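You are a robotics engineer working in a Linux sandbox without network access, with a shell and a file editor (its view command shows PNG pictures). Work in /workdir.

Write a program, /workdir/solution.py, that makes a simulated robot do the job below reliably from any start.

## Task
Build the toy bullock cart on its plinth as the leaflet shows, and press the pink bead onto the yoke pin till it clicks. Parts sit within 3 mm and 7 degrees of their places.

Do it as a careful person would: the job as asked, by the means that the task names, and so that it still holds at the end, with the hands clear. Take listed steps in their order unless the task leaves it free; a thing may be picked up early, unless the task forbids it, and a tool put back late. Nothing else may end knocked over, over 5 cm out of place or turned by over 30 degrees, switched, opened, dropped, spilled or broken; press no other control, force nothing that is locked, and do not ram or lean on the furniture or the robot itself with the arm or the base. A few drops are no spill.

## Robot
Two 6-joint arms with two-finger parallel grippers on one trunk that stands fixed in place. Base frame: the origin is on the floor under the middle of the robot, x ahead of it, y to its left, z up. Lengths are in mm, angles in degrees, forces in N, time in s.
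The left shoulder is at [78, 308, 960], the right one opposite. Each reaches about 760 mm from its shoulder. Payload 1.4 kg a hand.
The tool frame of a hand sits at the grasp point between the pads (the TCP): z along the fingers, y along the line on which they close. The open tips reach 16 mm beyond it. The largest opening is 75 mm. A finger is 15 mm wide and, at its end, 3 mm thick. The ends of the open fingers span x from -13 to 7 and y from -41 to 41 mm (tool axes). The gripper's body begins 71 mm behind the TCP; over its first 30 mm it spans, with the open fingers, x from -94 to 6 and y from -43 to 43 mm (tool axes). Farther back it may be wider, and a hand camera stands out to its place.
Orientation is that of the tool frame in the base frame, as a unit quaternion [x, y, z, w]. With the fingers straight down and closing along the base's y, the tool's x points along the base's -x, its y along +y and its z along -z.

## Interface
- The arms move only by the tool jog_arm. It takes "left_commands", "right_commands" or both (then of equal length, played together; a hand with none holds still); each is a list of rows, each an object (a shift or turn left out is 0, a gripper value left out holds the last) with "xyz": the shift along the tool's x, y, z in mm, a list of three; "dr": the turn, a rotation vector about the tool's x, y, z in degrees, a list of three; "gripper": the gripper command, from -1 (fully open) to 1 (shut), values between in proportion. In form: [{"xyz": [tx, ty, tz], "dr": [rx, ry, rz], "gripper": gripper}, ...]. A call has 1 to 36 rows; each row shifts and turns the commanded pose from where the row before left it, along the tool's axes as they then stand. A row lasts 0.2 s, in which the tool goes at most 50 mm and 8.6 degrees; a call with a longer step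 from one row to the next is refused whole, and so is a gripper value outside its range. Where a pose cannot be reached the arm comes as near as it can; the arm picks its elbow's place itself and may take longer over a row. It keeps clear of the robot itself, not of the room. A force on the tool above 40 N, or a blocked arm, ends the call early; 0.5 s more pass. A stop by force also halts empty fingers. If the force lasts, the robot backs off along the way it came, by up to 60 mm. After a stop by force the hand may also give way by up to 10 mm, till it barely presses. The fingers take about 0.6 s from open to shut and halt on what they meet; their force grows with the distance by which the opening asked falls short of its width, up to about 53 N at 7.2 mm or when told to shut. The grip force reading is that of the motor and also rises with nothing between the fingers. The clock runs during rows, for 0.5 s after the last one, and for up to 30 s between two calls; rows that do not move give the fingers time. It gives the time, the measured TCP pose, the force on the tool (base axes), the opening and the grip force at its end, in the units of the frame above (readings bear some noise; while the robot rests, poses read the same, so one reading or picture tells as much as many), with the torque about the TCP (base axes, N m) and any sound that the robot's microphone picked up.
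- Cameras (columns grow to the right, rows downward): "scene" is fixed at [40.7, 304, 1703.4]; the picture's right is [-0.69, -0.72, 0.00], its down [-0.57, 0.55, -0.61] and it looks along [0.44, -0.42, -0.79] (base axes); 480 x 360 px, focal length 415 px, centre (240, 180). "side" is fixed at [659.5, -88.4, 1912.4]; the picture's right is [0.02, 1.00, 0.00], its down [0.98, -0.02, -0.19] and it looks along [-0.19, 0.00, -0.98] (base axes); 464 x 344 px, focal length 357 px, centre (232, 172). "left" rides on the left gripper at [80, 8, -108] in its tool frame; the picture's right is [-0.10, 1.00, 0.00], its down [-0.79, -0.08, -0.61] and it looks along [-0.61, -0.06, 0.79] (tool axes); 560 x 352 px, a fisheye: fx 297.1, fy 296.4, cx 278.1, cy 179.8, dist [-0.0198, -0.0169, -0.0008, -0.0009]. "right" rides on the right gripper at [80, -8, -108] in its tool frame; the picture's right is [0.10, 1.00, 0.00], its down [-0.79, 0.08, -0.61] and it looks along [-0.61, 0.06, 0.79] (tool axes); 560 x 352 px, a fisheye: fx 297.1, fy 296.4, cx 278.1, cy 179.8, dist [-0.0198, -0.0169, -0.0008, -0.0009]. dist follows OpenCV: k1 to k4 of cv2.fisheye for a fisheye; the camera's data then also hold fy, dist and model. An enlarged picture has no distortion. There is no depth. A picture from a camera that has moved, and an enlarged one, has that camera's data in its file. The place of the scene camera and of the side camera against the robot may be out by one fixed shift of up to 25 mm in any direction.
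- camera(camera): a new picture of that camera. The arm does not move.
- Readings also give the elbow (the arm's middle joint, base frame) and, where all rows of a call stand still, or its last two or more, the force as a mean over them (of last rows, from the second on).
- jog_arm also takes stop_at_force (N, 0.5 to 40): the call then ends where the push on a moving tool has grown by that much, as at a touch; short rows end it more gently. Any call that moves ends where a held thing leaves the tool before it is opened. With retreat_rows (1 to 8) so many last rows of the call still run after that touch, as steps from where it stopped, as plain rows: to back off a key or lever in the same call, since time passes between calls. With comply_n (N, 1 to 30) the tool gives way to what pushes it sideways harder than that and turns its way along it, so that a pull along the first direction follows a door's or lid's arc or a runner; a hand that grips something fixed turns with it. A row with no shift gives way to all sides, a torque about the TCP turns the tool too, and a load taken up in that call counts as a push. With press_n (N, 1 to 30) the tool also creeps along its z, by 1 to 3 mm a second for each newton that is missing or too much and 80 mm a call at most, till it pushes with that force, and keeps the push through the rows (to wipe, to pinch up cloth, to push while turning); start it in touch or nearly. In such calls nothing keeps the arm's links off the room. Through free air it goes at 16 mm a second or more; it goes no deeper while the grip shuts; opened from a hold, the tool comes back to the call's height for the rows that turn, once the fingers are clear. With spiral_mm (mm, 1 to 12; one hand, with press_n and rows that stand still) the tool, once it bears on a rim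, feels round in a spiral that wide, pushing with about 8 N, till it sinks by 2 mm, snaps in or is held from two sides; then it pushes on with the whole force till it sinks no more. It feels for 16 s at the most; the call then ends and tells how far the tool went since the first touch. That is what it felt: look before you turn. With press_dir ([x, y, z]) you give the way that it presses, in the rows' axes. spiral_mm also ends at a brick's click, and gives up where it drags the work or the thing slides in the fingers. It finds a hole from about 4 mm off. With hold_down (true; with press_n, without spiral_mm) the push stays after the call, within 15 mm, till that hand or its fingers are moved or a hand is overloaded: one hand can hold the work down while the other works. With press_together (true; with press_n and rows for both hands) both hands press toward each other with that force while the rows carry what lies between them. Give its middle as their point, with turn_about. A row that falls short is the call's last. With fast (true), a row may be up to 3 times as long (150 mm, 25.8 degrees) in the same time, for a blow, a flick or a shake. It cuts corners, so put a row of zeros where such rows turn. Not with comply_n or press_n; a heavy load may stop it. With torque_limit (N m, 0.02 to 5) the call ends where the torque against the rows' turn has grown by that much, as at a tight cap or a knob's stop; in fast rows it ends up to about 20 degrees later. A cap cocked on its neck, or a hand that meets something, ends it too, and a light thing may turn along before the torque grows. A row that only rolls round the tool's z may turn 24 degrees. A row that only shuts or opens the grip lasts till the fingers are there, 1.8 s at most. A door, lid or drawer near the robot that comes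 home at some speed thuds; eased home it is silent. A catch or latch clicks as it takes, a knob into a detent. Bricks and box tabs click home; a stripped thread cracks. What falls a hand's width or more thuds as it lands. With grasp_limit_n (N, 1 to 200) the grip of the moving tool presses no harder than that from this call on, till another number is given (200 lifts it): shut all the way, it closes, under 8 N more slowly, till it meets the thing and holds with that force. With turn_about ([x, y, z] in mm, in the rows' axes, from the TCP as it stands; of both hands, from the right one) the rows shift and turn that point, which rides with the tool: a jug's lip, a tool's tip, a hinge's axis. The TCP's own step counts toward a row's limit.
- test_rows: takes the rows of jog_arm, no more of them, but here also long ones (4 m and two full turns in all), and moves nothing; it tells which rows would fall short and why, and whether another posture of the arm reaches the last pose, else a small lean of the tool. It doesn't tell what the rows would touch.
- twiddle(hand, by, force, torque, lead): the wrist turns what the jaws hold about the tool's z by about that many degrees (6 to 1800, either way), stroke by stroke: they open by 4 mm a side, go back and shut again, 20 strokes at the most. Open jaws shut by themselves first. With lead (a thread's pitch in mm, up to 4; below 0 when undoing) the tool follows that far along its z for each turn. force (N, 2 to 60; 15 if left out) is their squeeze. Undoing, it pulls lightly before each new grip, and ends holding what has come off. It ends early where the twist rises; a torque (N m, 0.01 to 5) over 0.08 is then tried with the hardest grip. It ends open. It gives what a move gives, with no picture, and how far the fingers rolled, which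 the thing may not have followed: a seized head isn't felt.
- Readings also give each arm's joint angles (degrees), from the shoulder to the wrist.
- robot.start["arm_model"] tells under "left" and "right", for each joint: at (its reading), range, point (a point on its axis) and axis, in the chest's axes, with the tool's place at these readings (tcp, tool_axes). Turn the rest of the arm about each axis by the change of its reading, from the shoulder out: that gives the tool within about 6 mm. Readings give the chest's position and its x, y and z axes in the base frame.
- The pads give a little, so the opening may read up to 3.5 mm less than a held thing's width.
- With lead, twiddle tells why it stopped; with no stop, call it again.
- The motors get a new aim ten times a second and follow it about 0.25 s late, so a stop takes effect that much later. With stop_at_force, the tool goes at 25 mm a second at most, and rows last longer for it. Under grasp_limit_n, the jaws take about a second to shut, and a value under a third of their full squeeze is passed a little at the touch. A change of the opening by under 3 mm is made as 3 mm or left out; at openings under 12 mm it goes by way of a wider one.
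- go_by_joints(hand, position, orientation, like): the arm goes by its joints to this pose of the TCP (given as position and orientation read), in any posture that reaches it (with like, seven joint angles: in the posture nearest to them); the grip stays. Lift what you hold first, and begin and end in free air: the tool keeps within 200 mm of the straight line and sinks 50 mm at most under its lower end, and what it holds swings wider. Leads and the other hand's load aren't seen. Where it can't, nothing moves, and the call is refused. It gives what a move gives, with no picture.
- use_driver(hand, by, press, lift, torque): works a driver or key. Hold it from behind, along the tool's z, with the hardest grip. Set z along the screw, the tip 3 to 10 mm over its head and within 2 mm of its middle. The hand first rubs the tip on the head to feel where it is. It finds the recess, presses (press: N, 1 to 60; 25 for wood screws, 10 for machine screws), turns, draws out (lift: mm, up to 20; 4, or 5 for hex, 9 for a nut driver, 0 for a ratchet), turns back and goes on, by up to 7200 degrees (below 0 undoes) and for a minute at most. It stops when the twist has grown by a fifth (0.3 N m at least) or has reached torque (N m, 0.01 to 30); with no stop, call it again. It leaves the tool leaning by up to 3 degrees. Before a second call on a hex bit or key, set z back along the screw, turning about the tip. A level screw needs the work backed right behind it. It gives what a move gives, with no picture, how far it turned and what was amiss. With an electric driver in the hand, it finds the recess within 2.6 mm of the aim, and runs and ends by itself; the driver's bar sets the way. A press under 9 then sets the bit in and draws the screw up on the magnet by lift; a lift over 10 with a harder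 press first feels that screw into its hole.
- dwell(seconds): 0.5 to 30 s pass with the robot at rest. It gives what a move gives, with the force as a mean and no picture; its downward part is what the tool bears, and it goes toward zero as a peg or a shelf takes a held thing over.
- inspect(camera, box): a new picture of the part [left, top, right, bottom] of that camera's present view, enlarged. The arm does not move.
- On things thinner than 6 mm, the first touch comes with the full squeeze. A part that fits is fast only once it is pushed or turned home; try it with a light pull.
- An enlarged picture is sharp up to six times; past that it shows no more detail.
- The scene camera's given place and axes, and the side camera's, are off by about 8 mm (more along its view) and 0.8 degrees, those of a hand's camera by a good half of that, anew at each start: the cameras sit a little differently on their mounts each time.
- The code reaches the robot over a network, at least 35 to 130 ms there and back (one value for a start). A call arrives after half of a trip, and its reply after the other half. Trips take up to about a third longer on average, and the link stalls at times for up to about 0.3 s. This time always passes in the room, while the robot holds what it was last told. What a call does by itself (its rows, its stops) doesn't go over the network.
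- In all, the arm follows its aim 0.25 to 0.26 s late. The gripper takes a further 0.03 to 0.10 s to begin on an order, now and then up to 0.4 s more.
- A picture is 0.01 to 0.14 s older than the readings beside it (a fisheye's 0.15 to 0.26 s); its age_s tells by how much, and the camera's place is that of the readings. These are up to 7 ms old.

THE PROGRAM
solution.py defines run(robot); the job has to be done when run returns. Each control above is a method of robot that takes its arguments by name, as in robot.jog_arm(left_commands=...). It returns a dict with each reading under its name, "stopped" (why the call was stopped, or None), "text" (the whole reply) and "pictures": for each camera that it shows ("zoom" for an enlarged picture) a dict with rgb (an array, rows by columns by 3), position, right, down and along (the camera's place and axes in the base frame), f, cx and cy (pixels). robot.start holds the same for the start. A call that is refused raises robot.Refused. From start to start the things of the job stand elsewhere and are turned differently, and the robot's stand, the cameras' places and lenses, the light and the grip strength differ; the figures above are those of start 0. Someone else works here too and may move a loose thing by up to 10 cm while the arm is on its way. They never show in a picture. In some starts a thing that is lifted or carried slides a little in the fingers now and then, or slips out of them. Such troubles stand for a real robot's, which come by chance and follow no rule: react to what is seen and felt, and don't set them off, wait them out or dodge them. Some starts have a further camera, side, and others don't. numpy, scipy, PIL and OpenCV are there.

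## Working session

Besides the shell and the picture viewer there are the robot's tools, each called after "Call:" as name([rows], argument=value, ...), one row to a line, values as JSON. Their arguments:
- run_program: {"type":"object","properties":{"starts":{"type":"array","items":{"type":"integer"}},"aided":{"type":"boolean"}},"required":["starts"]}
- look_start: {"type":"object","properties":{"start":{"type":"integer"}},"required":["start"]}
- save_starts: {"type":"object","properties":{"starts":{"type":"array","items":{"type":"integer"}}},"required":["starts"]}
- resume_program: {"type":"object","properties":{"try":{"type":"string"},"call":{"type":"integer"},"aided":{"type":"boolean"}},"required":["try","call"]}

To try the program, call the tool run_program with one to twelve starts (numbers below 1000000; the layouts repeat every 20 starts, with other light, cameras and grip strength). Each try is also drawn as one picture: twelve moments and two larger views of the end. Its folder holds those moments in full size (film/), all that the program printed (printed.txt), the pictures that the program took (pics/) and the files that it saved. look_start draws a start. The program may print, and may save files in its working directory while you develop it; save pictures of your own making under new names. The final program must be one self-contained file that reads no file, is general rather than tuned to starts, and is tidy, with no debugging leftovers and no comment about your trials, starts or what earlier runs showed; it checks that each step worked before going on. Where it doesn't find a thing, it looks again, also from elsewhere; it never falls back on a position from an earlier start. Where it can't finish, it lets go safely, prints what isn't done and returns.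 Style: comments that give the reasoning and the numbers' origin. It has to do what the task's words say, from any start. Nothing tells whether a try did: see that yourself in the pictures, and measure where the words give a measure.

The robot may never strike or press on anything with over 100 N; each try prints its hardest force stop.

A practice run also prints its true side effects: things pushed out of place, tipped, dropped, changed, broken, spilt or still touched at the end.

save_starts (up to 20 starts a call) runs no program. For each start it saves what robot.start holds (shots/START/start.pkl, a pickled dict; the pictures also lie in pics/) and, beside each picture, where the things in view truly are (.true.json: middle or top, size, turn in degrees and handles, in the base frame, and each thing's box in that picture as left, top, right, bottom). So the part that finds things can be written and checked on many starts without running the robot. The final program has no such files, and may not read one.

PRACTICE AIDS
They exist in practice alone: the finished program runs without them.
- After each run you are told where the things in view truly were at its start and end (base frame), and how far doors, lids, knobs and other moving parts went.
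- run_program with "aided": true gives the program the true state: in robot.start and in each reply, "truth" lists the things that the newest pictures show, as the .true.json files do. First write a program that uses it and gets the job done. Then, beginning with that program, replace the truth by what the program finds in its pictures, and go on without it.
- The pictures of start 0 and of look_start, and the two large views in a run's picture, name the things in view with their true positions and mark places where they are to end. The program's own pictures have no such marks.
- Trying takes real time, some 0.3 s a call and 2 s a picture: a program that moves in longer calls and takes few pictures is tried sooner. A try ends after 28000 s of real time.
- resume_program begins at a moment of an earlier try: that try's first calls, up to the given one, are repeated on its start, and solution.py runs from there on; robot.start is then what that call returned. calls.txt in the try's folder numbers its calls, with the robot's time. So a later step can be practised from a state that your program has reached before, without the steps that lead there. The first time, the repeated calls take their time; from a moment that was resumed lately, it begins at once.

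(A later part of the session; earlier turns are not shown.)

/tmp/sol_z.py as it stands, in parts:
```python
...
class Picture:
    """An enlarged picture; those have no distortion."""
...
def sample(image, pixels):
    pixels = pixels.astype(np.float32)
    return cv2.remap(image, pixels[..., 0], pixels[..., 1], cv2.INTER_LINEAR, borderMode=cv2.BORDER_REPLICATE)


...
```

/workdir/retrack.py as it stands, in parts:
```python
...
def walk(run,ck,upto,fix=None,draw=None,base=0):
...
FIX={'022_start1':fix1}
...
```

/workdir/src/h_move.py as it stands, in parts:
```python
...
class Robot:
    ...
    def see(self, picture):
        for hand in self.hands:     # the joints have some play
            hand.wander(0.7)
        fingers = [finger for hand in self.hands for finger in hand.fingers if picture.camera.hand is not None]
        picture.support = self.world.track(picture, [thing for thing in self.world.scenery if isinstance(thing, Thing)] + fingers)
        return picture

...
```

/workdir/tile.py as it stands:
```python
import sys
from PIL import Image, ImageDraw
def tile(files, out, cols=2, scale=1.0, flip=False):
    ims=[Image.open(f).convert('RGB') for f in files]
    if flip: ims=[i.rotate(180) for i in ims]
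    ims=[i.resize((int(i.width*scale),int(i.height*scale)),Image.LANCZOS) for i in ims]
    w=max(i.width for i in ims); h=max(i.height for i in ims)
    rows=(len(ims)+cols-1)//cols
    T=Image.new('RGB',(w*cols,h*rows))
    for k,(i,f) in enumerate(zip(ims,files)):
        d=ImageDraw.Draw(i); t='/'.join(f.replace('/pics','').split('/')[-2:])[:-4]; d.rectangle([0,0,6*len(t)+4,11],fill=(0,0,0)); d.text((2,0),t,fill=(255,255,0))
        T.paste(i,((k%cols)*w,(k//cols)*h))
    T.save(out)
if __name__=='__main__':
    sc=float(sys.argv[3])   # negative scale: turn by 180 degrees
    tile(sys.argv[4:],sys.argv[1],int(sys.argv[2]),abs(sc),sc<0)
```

```bash
cd /workdir && cut -c1-220 runs/022_start3/log.txt | sed -n 1,140p
```

```text
[3 7/6]     look scene 
[4 7/6]     look scene 
[5 7/7]     look scene 
[6 7/9]     find left tray True (array([537., 209., 758.]), array([0., 0., 1.])) ['157188 0.82 84843', '155557 0.82 83648']
[6 7/10]     find right tray True (array([ 492., -389.,  752.]), array([ 0., -0.,  1.])) ['110551 0.78 41998', '110509 0.78 41918']
[6 7/11]     find plinth True (array([ 523., -132.,  777.]), array([-0.,  0.,  1.])) ['76134 0.86 47865', '75640 0.85 47642']
[6 7/12]     find leaflet True (array([ 837., -106.,  875.]), array([0., 0., 1.])) ['217797 0.77 109971', '225465 0.76 105816']
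[6 7/15]     find bullock True (array([ 627., -464.,  799.]), array([-0.01, -0.02,  1.  ])) ['8596 0.78 4052', '5070 0.76 1998']
[6 7/18]     find bullock True (array([ 503., -469.,  797.]), array([-0.  , -0.01,  1.  ])) ['4915 0.77 2084', '4182 0.76 2027']
[6 7/19]     find driver True (array([ 409., -539.,  753.]), array([ 0.99, -0.1 ,  0.07])) ['2545 0.81 1285', '1647 0.64 561']
[6 7/19]     find churn False  []
[6 7/20]     find bead True (array([418., 275., 764.]), array([-0.55,  0.83,  0.09])) ['688 0.74 271', '654 0.79 268']
[6 7/21]     find linchpin True (array([ 698., -692.,  746.]), array([0.96, 0.21, 0.2 ])) ['610 0.64 145', '604 0.61 124']
[6 7/23]     find linchpin True (array([ 846., -695.,  746.]), array([-0.97, -0.24, -0.1 ])) ['606 0.65 163', '607 0.64 156']
[7 7/32]     look side tray 0.84 tray 0.84 stake 0.79 stake 0.79 stake 0.74 stake 0.80 stake 0.77 stake 0.80 rail 0.72 rail 0.71 yoke 0.72 plint 0.80 leafl 0.88 bullo 0.81 bullo 0.79 drive 0.78 linch 0.66
[8 7/33]     look side tray 0.77 bed 0.82 wheel 0.74 wheel 0.72 tray 0.75 stake 0.77 stake 0.78 stake 0.72 stake 0.72 stake 0.77 stake 0.77 rail 0.76 rail 0.74 yoke 0.69 plint 0.83 leafl 0.88 bullo 0.75 drive 0.73 bead 0
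[9 7/34]     look side tray 0.74 bed 0.81 wheel 0.74 wheel 0.71 plint 0.79 leafl 0.89 bead 0.82
[9 7/35]     find churn True (array([ 680., -549.,  768.]), array([-0.06,  0.01,  1.  ])) ['1525 0.84 909', '1502 0.65 371']
[11 29/40]     look right tray 0.85 rail 0.75 yoke 0.86 bullo 0.83 bullo 0.80 linch 0.47 churn 0.87 finge 0.77 finge 0.90
[11 29/41]     find bullock True (array([ 629., -454.,  799.]), array([0., 0., 1.])) ['5437 0.83 3109', '4760 0.20 25']
[13 32/44]     look right tray 0.82 stake 0.70 rail 0.75 rail 0.83 yoke 0.87 bullo 0.78 drive 0.78 churn 0.84 bullo 0.85 finge 0.89 finge 0.88
[13 32/45]     find bullock True (array([ 504., -459.,  800.]), array([-0.03, -0.01,  1.  ])) ['7824 0.77 3583', '4195 0.42 331']
[15 36/49]     look right tray 0.85 drive 0.84 finge 0.90 finge 0.87
[15 36/50]     find driver True (array([ 409., -534.,  753.]), array([ 0.98, -0.18,  0.02])) ['3636 0.82 1979', '3492 0.82 1972']
[17 40/54]     look right tray 0.89 linch 0.49 linch 0.58 churn 0.87 bullo 0.58 finge 0.91 finge 0.90
[17 40/55]     find churn True (array([ 682., -551.,  768.]), array([-0.01,  0.  ,  1.  ])) ['2195 0.86 1393', '1941 0.36 93']
[19 46/60]     look left tray 0.90 wheel 0.81 bead 0.67 finge 0.85
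[19 46/61]     find bead True (array([427., 283., 764.]), array([ 0.66, -0.75,  0.04])) ['654 0.83 357', '620 0.81 322']
[21 49/64]     look right linch 0.15 finge 0.69
[21 49/65]     find linchpin False  ['573 0.25 9', '574 0.24 8']
[22 49/67]     look right linch 0.36 linch 0.43 churn 0.89 finge 0.88 finge 0.66
[22 49/68]     find linchpin True (array([ 644., -700.,  746.]), array([-0.98, -0.22,  0.01])) ['589 0.48 63', '587 0.47 54']
[24 53/71]     look right linch 0.19 finge 0.68
[24 53/72]     find linchpin False  ['537 0.23 7', '550 0.23 6']
[25 53/74]     look right linch 0.47 finge 0.87 finge 0.79
[25 53/75]     find linchpin True (array([ 751., -698.,  746.]), array([-0.98, -0.2 , -0.04])) ['564 0.45 48', '565 0.45 48']
[25 53/75] plinth to [410. -80. 740.] -90 cost 3.00392182077775
[27 59/81]     look left tray 0.66 tray 0.82 stake 0.76 stake 0.78 stake 0.81 stake 0.78 stake 0.79 rail 0.70 rail 0.64 yoke 0.66 plint 0.82 leafl 0.87 bullo 0.71 bullo 0.72 finge 0.88
[27 59/82]     find plinth True (array([ 532., -129.,  777.]), array([0., 0., 1.])) ['95394 0.82 52486', '70324 0.74 36603']
[27 59/84] pick plinth right cost 0.7 direct w 15.7 at [ 550. -130.  804.] z [ 0.49  0.12 -0.87] grasp [-19.   0.  64.] q [19. 50. 75. 26. -2.  5.]
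[30 73/95]     look right tray 0.68 bed 0.72 wheel 0.75 leafl 0.85 plint 0.77 finge 0.70 finge 0.76
[32 76/98]     look right tray 0.67 bed 0.75 wheel 0.66 wheel 0.78 leafl 0.86 plint 0.76 finge 0.78 finge 0.76
[32 76/98]       trim [[-0.4, 5.0, -1.9]] [ 0.    0.    0.63 -1.22  1.66  0.  ] False
[33 78/99]       trim [[3.8, 2.9, 2.6]] [ 0.    0.   -0.33 -0.64  0.49  0.  ] False
[34 79/101]       trim [[-1.2, -0.1, -0.3]] [0. 0. 0. 0. 0. 0.] True
[35 79/102]     look right tray 0.70 bed 0.76 wheel 0.72 wheel 0.77 leafl 0.85 plint 0.74 finge 0.77 finge 0.77
[35 79/102]       trim [[-1.2, -1.0, 0.5]] [ 0.    0.   -0.31  0.8   0.   -0.71] False
[36 81/104]       trim [[-3.3, -0.8, -2.6]] [0.   0.   0.38 0.31 0.   0.53] False
[37 82/105]       trim [[1.8, 0.7, 1.7]] [ 0.    0.   -0.33  0.    0.    0.  ] False
[38 84/106]       trim [[1.3, 0.4, 1.2]] [ 0.    0.   -0.23  0.    0.   -0.12] False
[39 85/107]       trim [[1.2, 0.7, 1.2]] [ 0.    0.   -0.23  0.    0.    0.33] False
[40 86/108]       trim [[-0.7, -0.7, -1.0]] [ 0.    0.    0.17  0.   -0.16  0.  ] False
[41 88/109]       trim [[-1.3, -0.8, -1.5]] [ 0.    0.    0.26  0.    0.   -0.36] False
[42 89/110]       trim [[0.2, 0.2, 0.1]] [0. 0. 0. 0. 0. 0.] True
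[42 89/110]   grasp error [-0.3  0.2  0.1] [ 1.3  1.3 -0.5]
[43 90/112]   width 15.0
[45 92/117]     look right tray 0.74 bed 0.77 wheel 0.72 wheel 0.80 leafl 0.85 plint 0.66 finge 0.73 finge 0.68
[45 92/117]   in hand [-2.6 -0.2 -3.1] [-0.3 -2.  -3.6]
[46 95/120] TROUBLE the right arm was stopped on its way: stopped in row 7 (right hand): the held thing left the tool; the commanded pose is now the measured one
[48 98/126]     look right tray 0.76 bed 0.75 wheel 0.72 wheel 0.76 leafl 0.79 bead 0.81 plint 0.28 finge 0.69 finge 0.72
[52 104/132]     look right tray 0.77 bed 0.75 wheel 0.76 wheel 0.76 leafl 0.83 plint 0.16 finge 0.78 finge 0.80
[52 104/133]     find plinth True (array([ 495., -121.,  777.]), array([0., 0., 1.])) ['78798 0.77 35849', '77213 0.45 6319']
[52 104/133] CHECKPOINT 52 0
[52 104/137] pick bullock right cost 0.0 direct w 28.2 at [ 507. -433.  807.] z [ 0.03  0.11 -0.99] grasp [-12.   0.  51.] q [-13.  49.  73.  57.   4. -99.]
[54 113/146]     look right tray 0.78 stake 0.85 stake 0.86 stake 0.84 rail 0.77 rail 0.67 yoke 0.70 bullo 0.72 bullo 0.76 plint 0.68 finge 0.87 finge 0.80
[56 116/150]     look right tray 0.68 stake 0.85 stake 0.90 stake 0.87 rail 0.73 rail 0.52 yoke 0.81 bullo 0.54 bullo 0.72 finge 0.86 finge 0.81
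[56 116/150]       trim [[2.6, -3.0, 2.4]] [ 0.    0.   -0.46  0.   -0.83 -0.82] False
[57 118/151]       trim [[2.1, -0.9, 1.6]] [ 0.    0.   -0.35  0.   -0.17 -0.35] False
[58 119/152]       trim [[0.0, 0.4, 0.1]] [0. 0. 0. 0. 0. 0.] True
[58 119/152]   grasp error [-0.4 -0.  -0.1] [-0.7  0.4  0.4]
[59 120/154]   width 26.4
[61 122/159]     look right tray 0.79 stake 0.83 stake 0.84 stake 0.86 rail 0.75 rail 0.84 yoke 0.73 bullo 0.65 bullo 0.72 plint 0.70 finge 0.80 finge 0.62
[61 122/159]   in hand [ 0.8  0.1 -1.1] [-0.6  0.4  0.7]
[61 122/159] fit bullock at [ 421. -108.  746.] z [ 0.11  0.03 -0.99] q [28. 49. 77. 50. -3.  7.]
[63 127/168]     look right tray 0.71 wheel 0.79 leafl 0.83 bullo 0.72 plint 0.73 finge 0.77 finge 0.73
[66 134/179]     look right bullo 0.63 plint 0.75 finge 0.73 finge 0.50
[66 134/179]    miss [[-0.56, 2.77, 19.15], [-0.56, 2.87, 19.67]] [ 0.4  0.4 -0.1] sd [0.3  0.22 0.35]
[67 134/182]     look left tray 0.77 stake 0.82 stake 0.79 stake 0.83 stake 0.84 stake 0.83 stake 0.84 rail 0.74 yoke 0.63 bullo 0.79 bullo 0.64 drive 0.77 plint 0.75 finge 0.84 finge 0.66 finge 0.61
[67 134/182]    miss [[-0.17, 2.82, 18.24], [-0.17, 2.53, 18.02]] [ 0.7 -0.2  0.2] sd [0.14 0.16 0.1 ]
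[67 134/182]       trim [[-1.3, 2.5, -8.2], [-1.2, 2.2, -8.0]] [ 0.    0.    0.   -0.73  0.63  0.31] False
[68 137/186]       trim [[-3.7, 0.0, -6.6], [-3.7, -0.0, -7.2]] [0.   0.   0.   0.   0.44 0.11] False
[69 138/187]       trim [[-2.2, -1.8, -6.7], [-2.3, -1.6, -7.2]] [ 0.    0.    0.   -0.12 -0.07 -0.14] False
[70 139/189]       trim [[-4.3, -2.2, -6.3], [-4.3, -2.2, -7.2]] [ 0.   -1.36  3.04 -2.42  0.    0.  ] False
[71 141/190]       trim [[1.3, 0.6, -0.3], [1.2, 0.7, -1.2]] [ 0.   -0.5   0.   -0.33  0.    0.  ] False
[72 142/192]       trim [[-3.6, -2.0, -4.1], [-3.6, -1.8, -6.6]] [0.   0.   0.   0.26 0.   0.  ] False
[73 143/194]       trim [[-1.7, -1.0, -4.5], [-1.8, -0.8, -6.5]] [ 0.    0.    0.   -0.14  0.    0.  ] False
[74 145/196]       trim [[-2.2, -1.2, -4.4], [-2.2, -1.1, -6.6]] [0. 0. 0. 0. 0. 0.] True
[75 145/197]     look right bullo 0.64 plint 0.68 finge 0.74 finge 0.56
[75 145/197]    miss [[-2.46, 0.5, 15.78], [-2.44, 0.84, 17.13]] [-0.1  1.1 -0.3] sd [0.22 0.16 0.28]
[76 145/199]     look left tray 0.20 stake 0.57 stake 0.54 stake 0.61 stake 0.66 stake 0.53 yoke 0.35 bullo 0.70 bullo 0.61 plint 0.26 finge 0.80 finge 0.53 finge 0.33
[76 145/199]    miss [[-2.87, 0.48, 16.24], [-2.84, 1.24, 17.94]] [-0.3  1.4 -0.6] sd [0.12 0.13 0.09]
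[76 145/199]       trim [[-2.8, -0.7, -6.2], [-3.1, -0.0, -7.9]] [ 0.    0.    0.   -0.14  0.46 -0.58] False
[77 147/201]       trim [[-2.8, -0.6, -6.2], [-2.7, -0.7, -7.9]] [ 0.    0.    0.   -0.14  0.15  0.12] False
[78 148/203]       trim [[-3.4, -2.6, -6.0], [-3.5, -2.5, -7.9]] [ 0.    0.    0.    0.16 -0.17  0.  ] False
[79 150/205]       trim [[-2.8, -0.6, -6.2], [-2.8, -0.5, -7.9]] [ 0.    0.    0.   -0.15  0.23  0.  ] False
[80 151/206]       trim [[-4.2, -2.3, -5.8], [-4.2, -2.1, -8.0]] [ 0.   -0.53  1.64 -1.24  0.    0.  ] False
[81 152/208]       trim [[0.6, 0.2, -3.0], [0.6, 0.4, -4.9]] [ 0.  -0.   0.  -0.5  0.   0. ] False
[82 153/210]       trim [[-1.2, -0.8, -2.5], [-1.2, -0.5, -4.9]] [ 0.  -0.   0.  -0.1  0.   0. ] False
[83 155/211]       trim [[-0.8, -1.4, -2.5], [-0.9, -1.2, -4.9]] [ 0.   -0.    0.   -0.1  -0.17 -0.11] False
[84 156/214]       trim [[-1.6, -0.9, -2.4], [-1.5, -1.1, -5.0]] [ 0. -0.  0.  0.  0.  0.] True
[85 156/215]     look right bullo 0.64 plint 0.74 finge 0.74 finge 0.53
[85 156/215]    miss [[-1.54, 0.65, 12.28], [-1.5, 0.17, 14.44]] [-0.4  1.8  0.4] sd [0.19 0.14 0.27]
[86 156/218]     look left tray 0.36 stake 0.33 stake 0.36 stake 0.45 stake 0.34 stake 0.43 yoke 0.32 bullo 0.54 bullo 0.48 linch 0.66 plint 0.30 finge 0.77 finge 0.40 finge 0.41
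[86 156/218]    miss [[-1.87, 0.63, 12.51], [-1.83, 0.35, 14.77]] [-0.6  1.9  0.2] sd [0.11 0.11 0.1 ]
[86 156/218]       trim [[-2.0, -0.2, -2.5], [-1.8, -0.4, -4.8]] [ 0.   -0.    0.    0.    0.1   0.25] False
[87 158/220]       trim [[-1.9, -0.4, -2.5], [-2.0, -0.2, -4.8]] [ 0.   -0.    0.    0.    0.21 -0.12] False
[88 159/223]       trim [[-1.4, -1.2, -2.5], [-1.4, -1.2, -4.7]] [ 0. -0.  0.  0.  0.  0.] True
[89 159/224]     look right bullo 0.62 plint 0.71 finge 0.76 finge 0.55
[89 159/224]    miss [[-1.74, -1.18, 12.09], [-1.7, -1.41, 14.32]] [-0.9  1.9  0.2] sd [0.18 0.12 0.25]
[90 159/226]     look left tray 0.34 stake 0.34 stake 0.38 stake 0.45 stake 0.32 stake 0.46 yoke 0.33 bullo 0.48 bullo 0.42 linch 0.64 plint 0.22 finge 0.76 finge 0.33 finge 0.42
[90 159/226]    miss [[-1.82, -1.18, 12.21], [-1.78, -1.35, 14.36]] [-1.   1.8  0.2] sd [0.11 0.1  0.1 ]
[90 159/226]       trim [[-1.2, -1.8, -2.2], [-1.1, -2.0, -4.4]] [ 0.   -0.    0.    0.05 -0.3   0.  ] False
[91 161/228]       trim [[-1.9, -0.5, -2.2], [-1.8, -0.6, -4.4]] [ 0.   -0.    0.    0.05  0.07  0.11] False
[92 163/230]       trim [[-0.5, -0.8, -2.4], [-0.5, -0.9, -4.3]] [ 0.   -0.    0.   -0.15 -0.13  0.  ] False
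[93 164/232]       trim [[-1.9, -0.5, -2.1], [-1.8, -0.6, -4.4]] [ 0.   -0.    0.    0.05  0.06  0.11] False
[94 165/233]       trim [[-1.9, -0.5, -2.1], [-1.8, -0.6, -4.4]] [ 0.   -0.    0.    0.05  0.06  0.11] False
[95 166/236]       trim [[-1.6, -1.0, -2.2], [-1.6, -1.0, -4.4]] [ 0. -0.  0.  0.  0.  0.] True
[96 168/238]    drove [[0.31, -0.96, 8.33], [0.32, -0.96, 9.86]] [-0.7 -0.6  2.4]
[97 169/240]    pushed [[1.34, 0.25, 4.63], [1.34, 0.29, 4.59]] [-5.9 -3.4  2.4]
[98 169/242]     look right bullo 0.65 plint 0.72 finge 0.73 finge 0.56
[98 169/242]    miss [[0.75, 0.52, 5.38], [0.76, 0.46, 6.8]] [-0.2  1.2  0. ] sd [0.37 0.25 0.38]
[99 169/245]     look left tray 0.25 stake 0.24 stake 0.43 stake 0.30 stake 0.37 stake 0.42 yoke 0.19 bullo 0.60 bullo 0.62 linch 0.53 plint 0.21 finge 0.71 finge 0.46 finge 0.42
[99 169/245]    miss [[1.87, 0.61, 6.94], [1.88, 0.48, 8.08]] [0.1 1.  0.1] sd [0.19 0.17 0.14]
[100 188/275]    pressed [[-2.14, -0.48, 0.85], [-1.81, -0.31, 7.5]] None ent: [0.04, -0.1, 0.12] | right_grip_width: 26.4 | right_finger_force: 54.3 | right_joint angles: [27.6, 43.0, 0.0, 86.7, 39.9, 91.9, 5.9] | right
[101 188/277]     look right bullo 0.50 plint 0.64 finge 0.71 finge 0.60
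[101 188/277]    miss [[-1.7, -0.01, 1.59], [-1.68, 0.36, 3.3]] [-0.7  1.4 -0.3] sd [0.3  0.23 0.32]
[102 188/279]     look left tray 0.25 stake 0.22 stake 0.22 stake 0.30 stake 0.29 rail 0.03 yoke 0.10 bullo 0.53 bullo 0.23 linch 0.34 plint 0.23 finge 0.74 finge 0.23 finge 0.46
[102 188/279]    miss [[-1.73, 0.04, 1.59], [-1.71, 0.41, 3.31]] [-0.7  1.5 -0.3] sd [0.3  0.23 0.32]
[105 192/285]     look right bullo 0.64 plint 0.77 finge 0.82 finge 0.84
[105 192/285]    miss [[0.4, 0.44, 4.49], [0.41, 0.89, 4.61]] [ 0.5  0.1 -0.4] sd [0.32 0.22 0.34]
[106 192/287]     look left tray 0.30 stake 0.21 stake 0.33 stake 0.22 stake 0.22 stake 0.32 yoke 0.15 bullo 0.34 bullo 0.32 plint 0.24 finge 0.68 finge 0.45
[106 192/287]    miss [[0.75, 0.45, 4.61], [0.75, 0.82, 4.27]] [ 0.5 -0.3 -0.3] sd [0.31 0.2  0.33]
[106 192/287] TROUBLE the bullock does not sit right
[110 200/299] pick bullock right cost 0.0 direct w 28.3 at [ 424. -113.  801.] z [ 0.09  0.03 -1.  ] grasp [-3.  0. 51.] q [27. 46. 80. 49. -2.  7.]
[112 206/304]     look right bullo 0.77 plint 0.78 finge 0.88 finge 0.86
[114 207/306]     look right bullo 0.71 plint 0.78 finge 0.85 finge 0.86
[114 207/306]       trim [[5.6, 3.3, 3.3]] [ 0.    0.   -0.97 -0.15  0.    0.48] False
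[115 209/308]       trim [[2.7, 1.1, 1.4]] [ 0.    0.   -0.4  -0.14  0.   -0.36] False
[116 210/310]       trim [[-0.4, 0.7, 0.5]] [0. 0. 0. 0. 0. 0.] True
[117 210/311]     look right bullo 0.71 plint 0.73 finge 0.86 finge 0.86
```

View /workdir/start0/pics/000_scene.png

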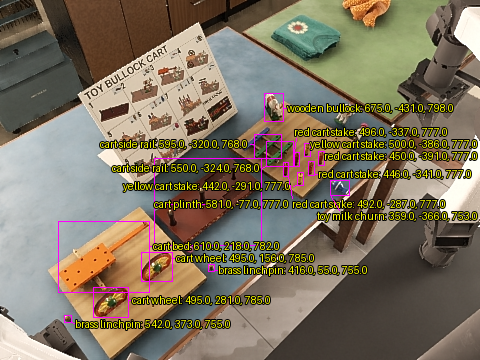

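```bash
cd /workdir && time python retrack.py 022_start3 52 160 | cut -c1-200; time python retrack.py 022_start1 37 200 | cut -c1-200
```

```text
54 r 0.6s [ 2.3 -0.7  2.3] [-6.4 -3.9  0.9]  tray 0.78 bull 0.73 bull 0.72 plin 0.67
56 r 0.4s [ 2.6 -0.6  2.6] [-5.4 -2.   0.7]  tray 0.68 bull 0.55 bull 0.68
61 r 0.6s [ 2.6 -0.8  2.6] [-5.  -0.6 -0.8]  tray 0.79 bull 0.66 bull 0.72 plin 0.72
63 r 0.4s [ 1.5 -0.6  2.8] [-7.  -3.1  0.3] (array([ 65.4, -39.2,  37.7]), array([ 1.2, -0.8,  0.4])) tray 0.85 bull 0.71 plin 0.74
66 r 0.2s [ 0.9 -0.2  2.7] [-6.7 -3.6 -0.1] (array([ 62. , -35.2,  24. ]), array([ 0.3, -0.5,  0. ])) bull 0.62 plin 0.71
67 l 0.8s [-1.3 -0.2 -1.8] [-9.   1.3  0.4] (array([ 62.2, -35.6,  23.3]), array([ 0.6, -0.8,  0.1])) tray 0.68 bull 0.83 bull 0.63 plin 0.76
75 r 0.2s [ 0.7 -0.6  2.8] [-6.3 -2.9 -3.2] (array([ 58.9, -38.3,  19.6]), array([0.2, 1.8, 0. ])) bull 0.66 plin 0.53
76 l 0.8s [-1.3 -0.1 -1.9] [-8.5  1.7  0.3] (array([ 59.2, -38.1,  21.7]), array([0.3, 1.6, 0.1])) tray 0.74 bull 0.86 bull 0.67 plin 0.74
85 r 0.2s [ 1.7 -0.7  3. ] [-4.8 -3.1 -4.4] (array([ 57.9, -38.8,  14.9]), array([-0.9,  3. ,  0.5])) bull 0.65 plin 0.51
86 l 0.8s [-1.4 -0.2 -1.8] [-7.7  1.1 -0.1] (array([ 59. , -38.8,  17.4]), array([-0.5,  2.9,  0.6])) tray 0.77 bull 0.78 bull 0.67 plin 0.27
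89 r 0.2s [ 1.5 -0.5  3.5] [-4.  -4.8 -3. ] (array([ 58. , -39.8,  16.2]), array([-1.2,  2.8, -0. ])) bull 0.63 plin 0.49
90 l 0.7s [-1.4 -0.3 -1.7] [-7.2  0.9  0.6] (array([ 59.3, -39.7,  18.1]), array([-0.9,  2.6,  0.1])) tray 0.77 bull 0.78 bull 0.70 plin 0.74
98 r 0.3s [ 1.8 -1.3  3.1] [-5.3 -4.1  0.9] (array([ 62.5, -37.5,  11.5]), array([-0.4,  1.4,  0.1])) bull 0.65 plin 0.71
99 l 0.7s [-1.3 -0.2 -1.7] [-7.5  1.5 -0.2] (array([ 62.9, -37.9,  10. ]), array([-0.3,  0.7,  0.2])) tray 0.84 bull 0.78 bull 0.64 plin 0.71
101 r 0.3s [ 1.3 -1.6  3.2] [-4.2 -4.   1.8] (array([ 58.2, -37.8,   9.3]), array([-0.2,  6. ,  0.1])) bull 0.20 plin 0.69
102 l 0.6s [-1.3 -0.3 -1.7] [-7.2  1.7  0.1] (array([ 58. , -37.7,   9.6]), array([-0.1,  5.5,  0.2])) tray 0.80 bull 0.76 bull 0.24 plin 0.69
105 r 0.4s [ 1.8 -1.   2.7] [-3.1 -2.9  0.3] (array([ 74.2, -36. ,  -8.3]), array([ 0.4,  2. , -0.8])) bull 0.21 plin 0.77
106 l 0.7s [-1.2 -0.2 -1.8] [-7.   1.6 -0.2] (array([ 73.9, -36.5,  -8.1]), array([ 0.4,  2. , -0.6])) tray 0.60 bull 0.72 bull 0.20 plin 0.74
112 r 0.3s [ 1.4 -0.8  2.7] [-3.6 -2.6  1.5] (array([ 74. , -36.5,  -8. ]), array([ 0.4,  2. , -0.6])) bull 0.15 plin 0.77
114 r 0.4s [ 1.4 -1.   2.4] [-5.1 -3.4  1.5] (array([ 74.1, -36.2,  -8. ]), array([ 0.3,  2. , -0.5])) bull 0.15 plin 0.76
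117 r 0.3s [ 1.3 -1.2  2.6] [-4.4 -2.6  0.9] (array([ 74.2, -36.2,  -7.8]), array([ 0.3,  2. , -0.5])) bull 0.16 plin 0.73
125 r 0.3s [ 1.4 -0.5  2.5] [-4.  -3.5 -0.6] (array([ 75.1, -35.1,  24.6]), array([-0.1,  1.1, -0.4])) bull 0.15 plin 0.70
127 r 0.4s [ 1.6 -0.9  3. ] [-4.4 -5.5  0.8] (array([80.9, 45.1, 18.8]), array([ 1.4,  0.7, -1.9])) tray 0.54 bull 0.13 plin 0.76
130 r 0.4s [ 1.9 -0.9  3. ] [-4.5 -5.7  0.7] (array([75.3, 42. ,  8.5]), array([ 1.1,  1.3, -0.8])) tray 0.88 bull 0.14 plin 0.78
131 l 0.9s [-0.1  0.2 -2.5] [-6.   3.2 -0.5] (array([73.9, 41.4,  7.7]), array([ 1.1,  1.2, -0.7])) tray 0.63 bull 0.43 bull 0.25 plin 0.64
137 r 0.4s [ 2.  -1.2  3.4] [-4.5 -4.4 -0.1] (array([72.1, 40.7,  3.2]), array([ 0.4,  1.8, -0.8])) tray 0.88 bull 0.16 plin 0.79
138 l 0.7s [-0.   0.1 -2.4] [-5.2  3.1 -0.7] (array([71. , 39.4,  1.8]), array([ 0.5,  1.8, -0.8])) tray 0.64 bull 0.54 bull 0.22 plin 0.60
142 r 0.4s [ 1.9 -1.4  3.3] [-3.9 -5.1 -0.5] (array([71.6, 41.6,  2.8]), array([ 0.8,  1.9, -1. ])) tray 0.87 bull 0.15 plin 0.78
143 l 0.7s [-0.   0.  -2.5] [-5.4  3.3 -0.1] (array([71.3, 42.2,  2.7]), array([ 0.8,  1.7, -1. ])) tray 0.66 bull 0.55 bull 0.21 plin 0.61
147 r 0.4s [ 1.8 -1.3  3.3] [-4.1 -4.9 -1.1] (array([72.5, 41.7,  3.3]), array([ 0.2,  1.8, -1. ])) tray 0.87 bull 0.12 plin 0.75
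148 l 0.7s [-0.   0.1 -2.5] [-5.6  3.4 -0.5] (array([72.1, 41.2,  3.1]), array([ 0.3,  1.7, -1. ])) tray 0.68 bull 0.57 bull 0.21 plin 0.60
151 r 0.4s [ 2.3 -0.7  3.3] [-4.2 -5.6 -0.4] (array([75. , 41.2, -4.7]), array([-0.2,  2.2, -1.2])) tray 0.89 bull 0.14 plin 0.76
152 l 0.6s [-0.   0.1 -2.4] [-5.9  3.5 -0.9] (array([75. , 40.8, -4.9]), array([-0.6,  1.3, -1.3])) tray 0.60 bull 0.76 bull 0.25 plin 0.64
155 r 0.4s [1.9 0.4 3.1] [-4.5 -4.7 -1.1] (array([63.9, 38.1,  9.8]), array([-0.4, -1.1, -0.3])) tray 0.89 bull 0.70 plin 0.76
156 l 0.6s [-0.   0.1 -2.5] [-5.8  3.1 -0.9] (array([63. , 38.1,  9.9]), array([-0.1, -0.3, -0.3])) tray 0.78 bull 0.74 bull 0.76 plin 0.69
39 r 0.2s [ 0.   0.8 -2.2] [-19.3  -2.   -0.6]  tray 0.91 bull 0.75
41 r 0.2s [ 0.1  0.7 -2.1] [-19.4  -0.6  -1. ]  tray 0.89 bull 0.72
48 r 0.2s [-0.1  0.5 -2.3] [-19.6  -3.3  -1. ]  tray 0.91 bull 0.70
52 r 0.2s [-0.   0.5 -2.3] [-20.2  -4.1  -2.7]  tray 0.91 bull 0.70
54 r 0.4s [ 0.1  0.6 -2.1] [-17.2  -7.3   0.8]  tray 0.60 bull 0.77 plin 0.73
56 r 0.4s [-1.   0.7 -1.9] [-17.7  -6.    2.9]  tray 0.65 bull 0.74 plin 0.72
63 r 0.3s [-0.7  0.9 -2.1] [-17.2  -4.9   3.6]  tray 0.69 bull 0.73 plin 0.67
69 r 0.3s [-1.8  0.5 -2.4] [-17.2  -6.6   6. ]  tray 0.67 bull 0.73 plin 0.71
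73 r 0.4s [-0.7  1.  -2.3] [-17.   -6.    3.7]  tray 0.68 bull 0.74 plin 0.76
77 r 0.3s [-1.4  0.8 -2.1] [-17.   -5.3   3.5]  tray 0.72 bull 0.74 plin 0.81
80 r 0.3s [-1.6  0.9 -2.1] [-17.2  -2.1   1.5]  tray 0.72 bull 0.78 plin 0.76
84 r 0.3s [ 0.4  1.4 -2.2] [-19.3  -6.9   1.2]  tray 0.73 bull 0.73 plin 0.81
86 r 0.2s [ 0.   1.  -2.3] [-17.6  -7.6   2. ]  tray 0.73 bull 0.71 plin 0.77
92 r 0.3s [ 0.4  0.8 -2.1] [-18.2  -7.    0.3]  tray 0.75 bull 0.68 plin 0.75
94 r 0.4s [ 0.4  0.8 -2. ] [-18.7  -5.4  -0.4]  tray 0.79 bull 0.70 plin 0.77
96 r 0.3s [ 0.5  0.8 -2.2] [-19.1  -6.8   0.5]  tray 0.79 bull 0.64 plin 0.79
100 r 0.4s [ 0.7  0.9 -2.1] [-19.2  -6.2   0.1]  tray 0.77 bull 0.64 plin 0.78
102 r 0.3s [ 0.4  1.  -2. ] [-19.1  -6.6  -0.1]  tray 0.73 bull 0.64 plin 0.77
105 r 0.4s [ 0.8  1.  -2.2] [-19.3  -7.4   1.5]  tray 0.75 bull 0.64 plin 0.80
107 r 0.4s [ 0.7  0.6 -1.9] [-18.5  -7.6   2. ]  tray 0.76 bull 0.64 plin 0.80
109 r 0.4s [ 0.7  0.8 -2.3] [-18.5  -7.    1.4]  tray 0.75 bull 0.65 plin 0.80
119 r 0.4s [ 0.7  0.4 -2.3] [-18.1  -6.6   1.1]  tray 0.75 bull 0.65 plin 0.80
129 r 0.4s [ 0.5  0.5 -2.3] [-19.   -7.3   0.6]  tray 0.73 bull 0.66 plin 0.77
139 r 0.4s [ 0.4  0.5 -2.2] [-19.5  -7.4   0.9]  tray 0.69 bull 0.65 plin 0.73
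151 r 0.5s [ 0.6  1.2 -1.9] [-20.6  -5.6   1.7]  tray 0.77 bull 0.63 plin 0.75
153 r 0.5s [ 0.6  1.  -1.9] [-19.6  -6.2   1.1]  tray 0.78 bull 0.64 plin 0.71
155 r 0.3s [ 0.6  1.1 -1.9] [-20.   -5.4   0.4]  tray 0.76 bull 0.62 plin 0.78
165 r 0.4s [ 0.5  1.  -2. ] [-19.8  -6.2   0. ]  tray 0.71 bull 0.62 plin 0.78
170 r 0.4s [ 0.4  1.1 -1.9] [-20.4  -5.6  -0.3]  tray 0.78 bull 0.61 plin 0.80
172 r 0.4s [ 0.5  1.1 -1.9] [-20.1  -5.4  -0.3]  tray 0.78 bull 0.61 plin 0.78
175 r 0.5s [ 0.5  0.9 -2. ] [-19.5  -6.    1.7]  tray 0.77 bull 0.60 plin 0.78
177 r 0.4s [ 0.5  0.9 -2.4] [-19.2  -7.8   1.3]  tray 0.76 bull 0.62 plin 0.79
179 r 0.3s [ 0.4  1.  -2. ] [-19.6  -5.7   0.5]  tray 0.77 bull 0.62 plin 0.82
189 r 0.4s [ 0.3  1.2 -2.2] [-19.2  -7.6   0. ]  tray 0.76 bull 0.60 plin 0.82
199 r 0.5s [ 0.4  1.5 -1.7] [-19.1  -7.2  -0.7]  tray 0.52 bull 0.63 plin 0.77
real	0m19.244s
user	0m33.293s
sys	0m0.194s

real	0m13.904s
user	0m24.236s
sys	0m0.195s
```

```bash
cd /workdir && python tile.py v/a.png 3 0.6 /tmp/rt_022_start3/{0066,0067,0075,0085,0086,0101}.jpg
```

```text
(no output)
```

View /workdir/v/a.png

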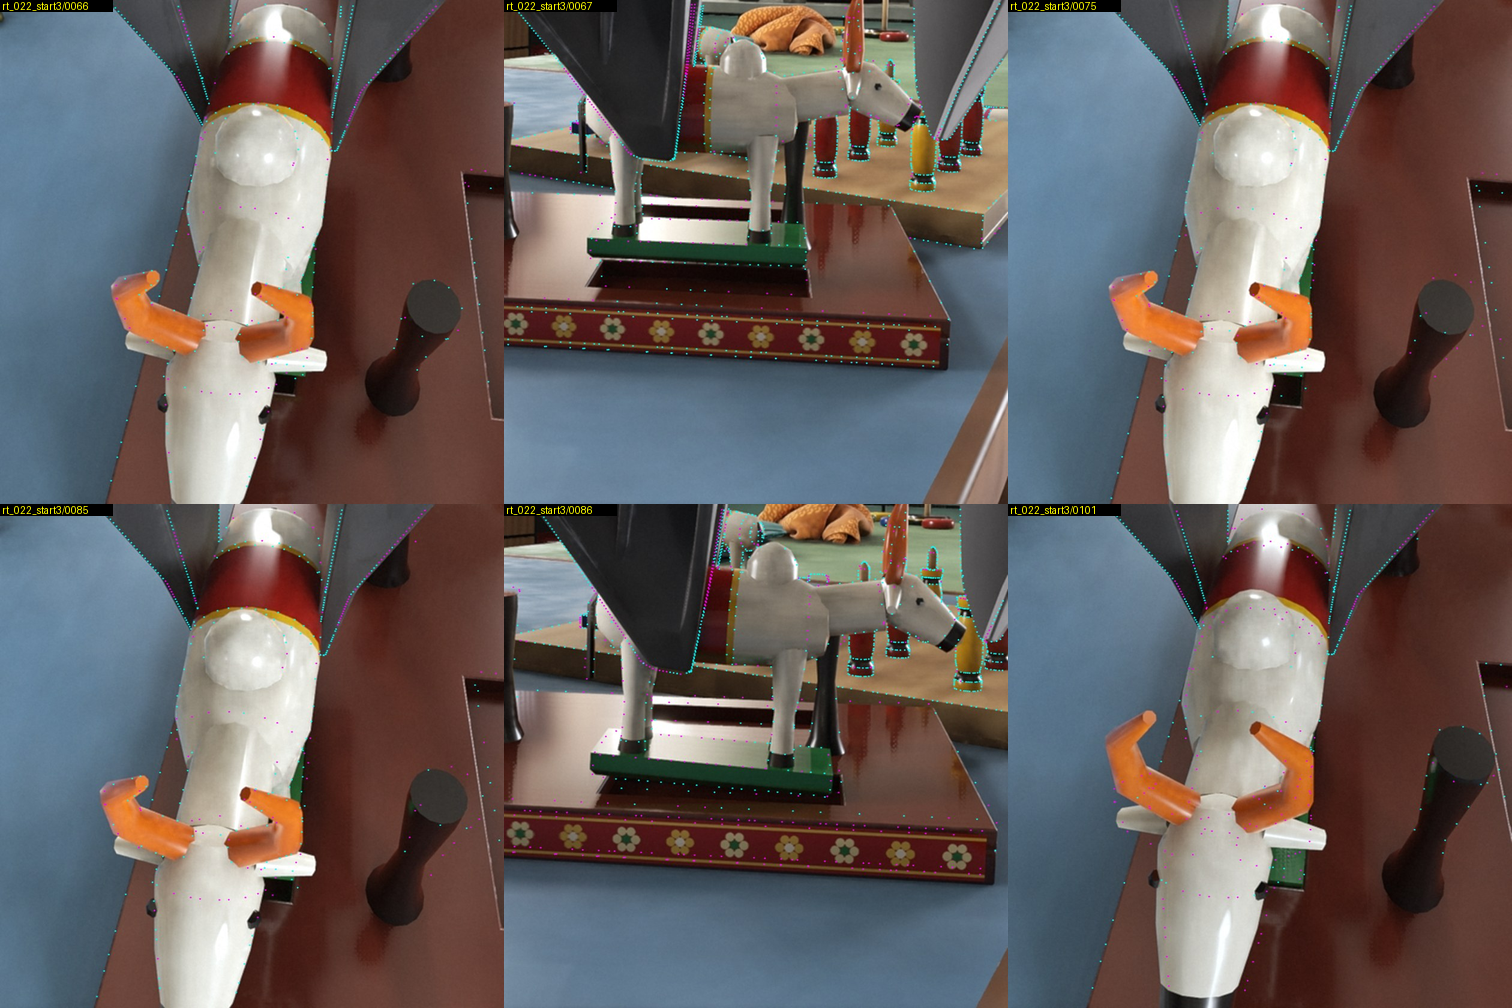

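```bash
cd /workdir && cat > /tmp/n1.py <<'E'
import sys; sys.path.insert(0,'/workdir')
from retrack import *
for run,ck,ns in(('022_start3',52,(66,67,98,130,131)),('022_start1',37,(56,63,100))):
  for n,job,cam,data in walk(run,ck,max(ns),FIX.get(run)):
    p=job.see(Picture(data,cam))
    if n in ns:
        g=np.linalg.norm(p.rgb[:,2:]-p.rgb[:,:-2],axis=-1)
        print(n,cam.name,'f %.0f'%p.focal,'grad pct',np.percentile(g,[25,50,75,90]))
        for e in p.edges:
            if e.thing.name not in('plinth','bullock'): continue
            offsets=np.arange(-11,12); line=e.pixels[:,None]+offsets[:,None]*e.normals[:,None]; sw=(e.normals[:,::-1]*[1.2,-1.2])[:,None]
            c=sum(sample(p.rgb,line+k*sw) for k in(-1,0,1))/3; ch=c[:,2:]-c[:,:-2]; gr=ch.mean(-1,keepdims=True); ch=np.linalg.norm(gr+1.5*(ch-gr),axis=-1)
            print('    ',e.thing.name,len(e),'on edge',np.percentile(ch[:,9:12].max(1),[10,25,50,75]),'off',np.percentile(np.r_[ch[:,:3].max(1),ch[:,-3:].max(1)],[25,50,75,90]))
E
python /tmp/n1.py
```

```text
66 right f 632 grad pct [1.  1.8 3.6 9.2]
     bullock 181 on edge [ 4.8 23.1 57.  94.8] off [ 2.5  5.1 13.4 34.1]
     plinth 42 on edge [ 5.  24.6 37.3 50.9] off [1.4 2.2 3.8 7.5]
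67 left f 952 grad pct [ 0.9  1.8  4.6 20.6]
     bullock 38 on edge [10.4 27.2 67.3 89.4] off [ 8.7 14.1 36.6 65.6]
     bullock 221 on edge [ 9.5 19.6 46.7 92.8] off [ 2.4  7.1 16.6 48.4]
     plinth 169 on edge [15.5 31.1 54.9 65.4] off [ 3.3 15.5 39.7 47.9]
98 right f 629 grad pct [1.  1.9 3.8 9.6]
     bullock 178 on edge [  4.5  20.9  55.1 100.8] off [ 3.   5.8 13.1 32.5]
     plinth 43 on edge [24.3 32.4 43.5 56.4] off [ 1.5  2.1  4.7 12.6]
130 right f 628 grad pct [ 1.   1.8  3.8 10. ]
     bullock 169 on edge [1.2 1.9 4.1 8.3] off [ 1.9  3.8  9.3 22.9]
     plinth 49 on edge [13.  24.3 37.3 50.3] off [1.4 2.2 4.  5.6]
131 left f 975 grad pct [ 1.2  2.5  6.9 21.1]
     bullock 164 on edge [ 3.3  5.3 23.4 56.2] off [ 4.5 13.3 30.8 70.5]
     bullock 190 on edge [ 1.4  2.3  6.5 17.9] off [ 2.3  5.8 18.2 41.3]
     plinth 161 on edge [ 3.6 10.7 32.2 57.8] off [ 1.8  3.8 15.9 29.5]
56 right f 661 grad pct [ 0.8  1.4  3.1 10.1]
     bullock 204 on edge [ 4.6 13.9 45.4 88.4] off [ 2.1  3.9 11.1 30.5]
     plinth 61 on edge [ 1.   2.   7.8 29. ] off [ 1.1  1.8  6.2 30.2]
63 right f 667 grad pct [0.8 1.4 2.9 9.5]
     bullock 206 on edge [ 4.7 13.9 41.8 76.7] off [ 2.1  4.2 11.1 28.7]
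     plinth 61 on edge [ 0.8  1.4  6.3 26.5] off [ 1.   2.1  7.3 24.4]
100 right f 660 grad pct [0.8 1.4 3.1 9. ]
     bullock 168 on edge [ 2.9 16.1 48.5 76.4] off [ 1.9  3.9 10.6 26.6]
     plinth 62 on edge [ 8.5 15.1 26.6 38.2] off [ 1.3  2.2  3.6 29.4]
```

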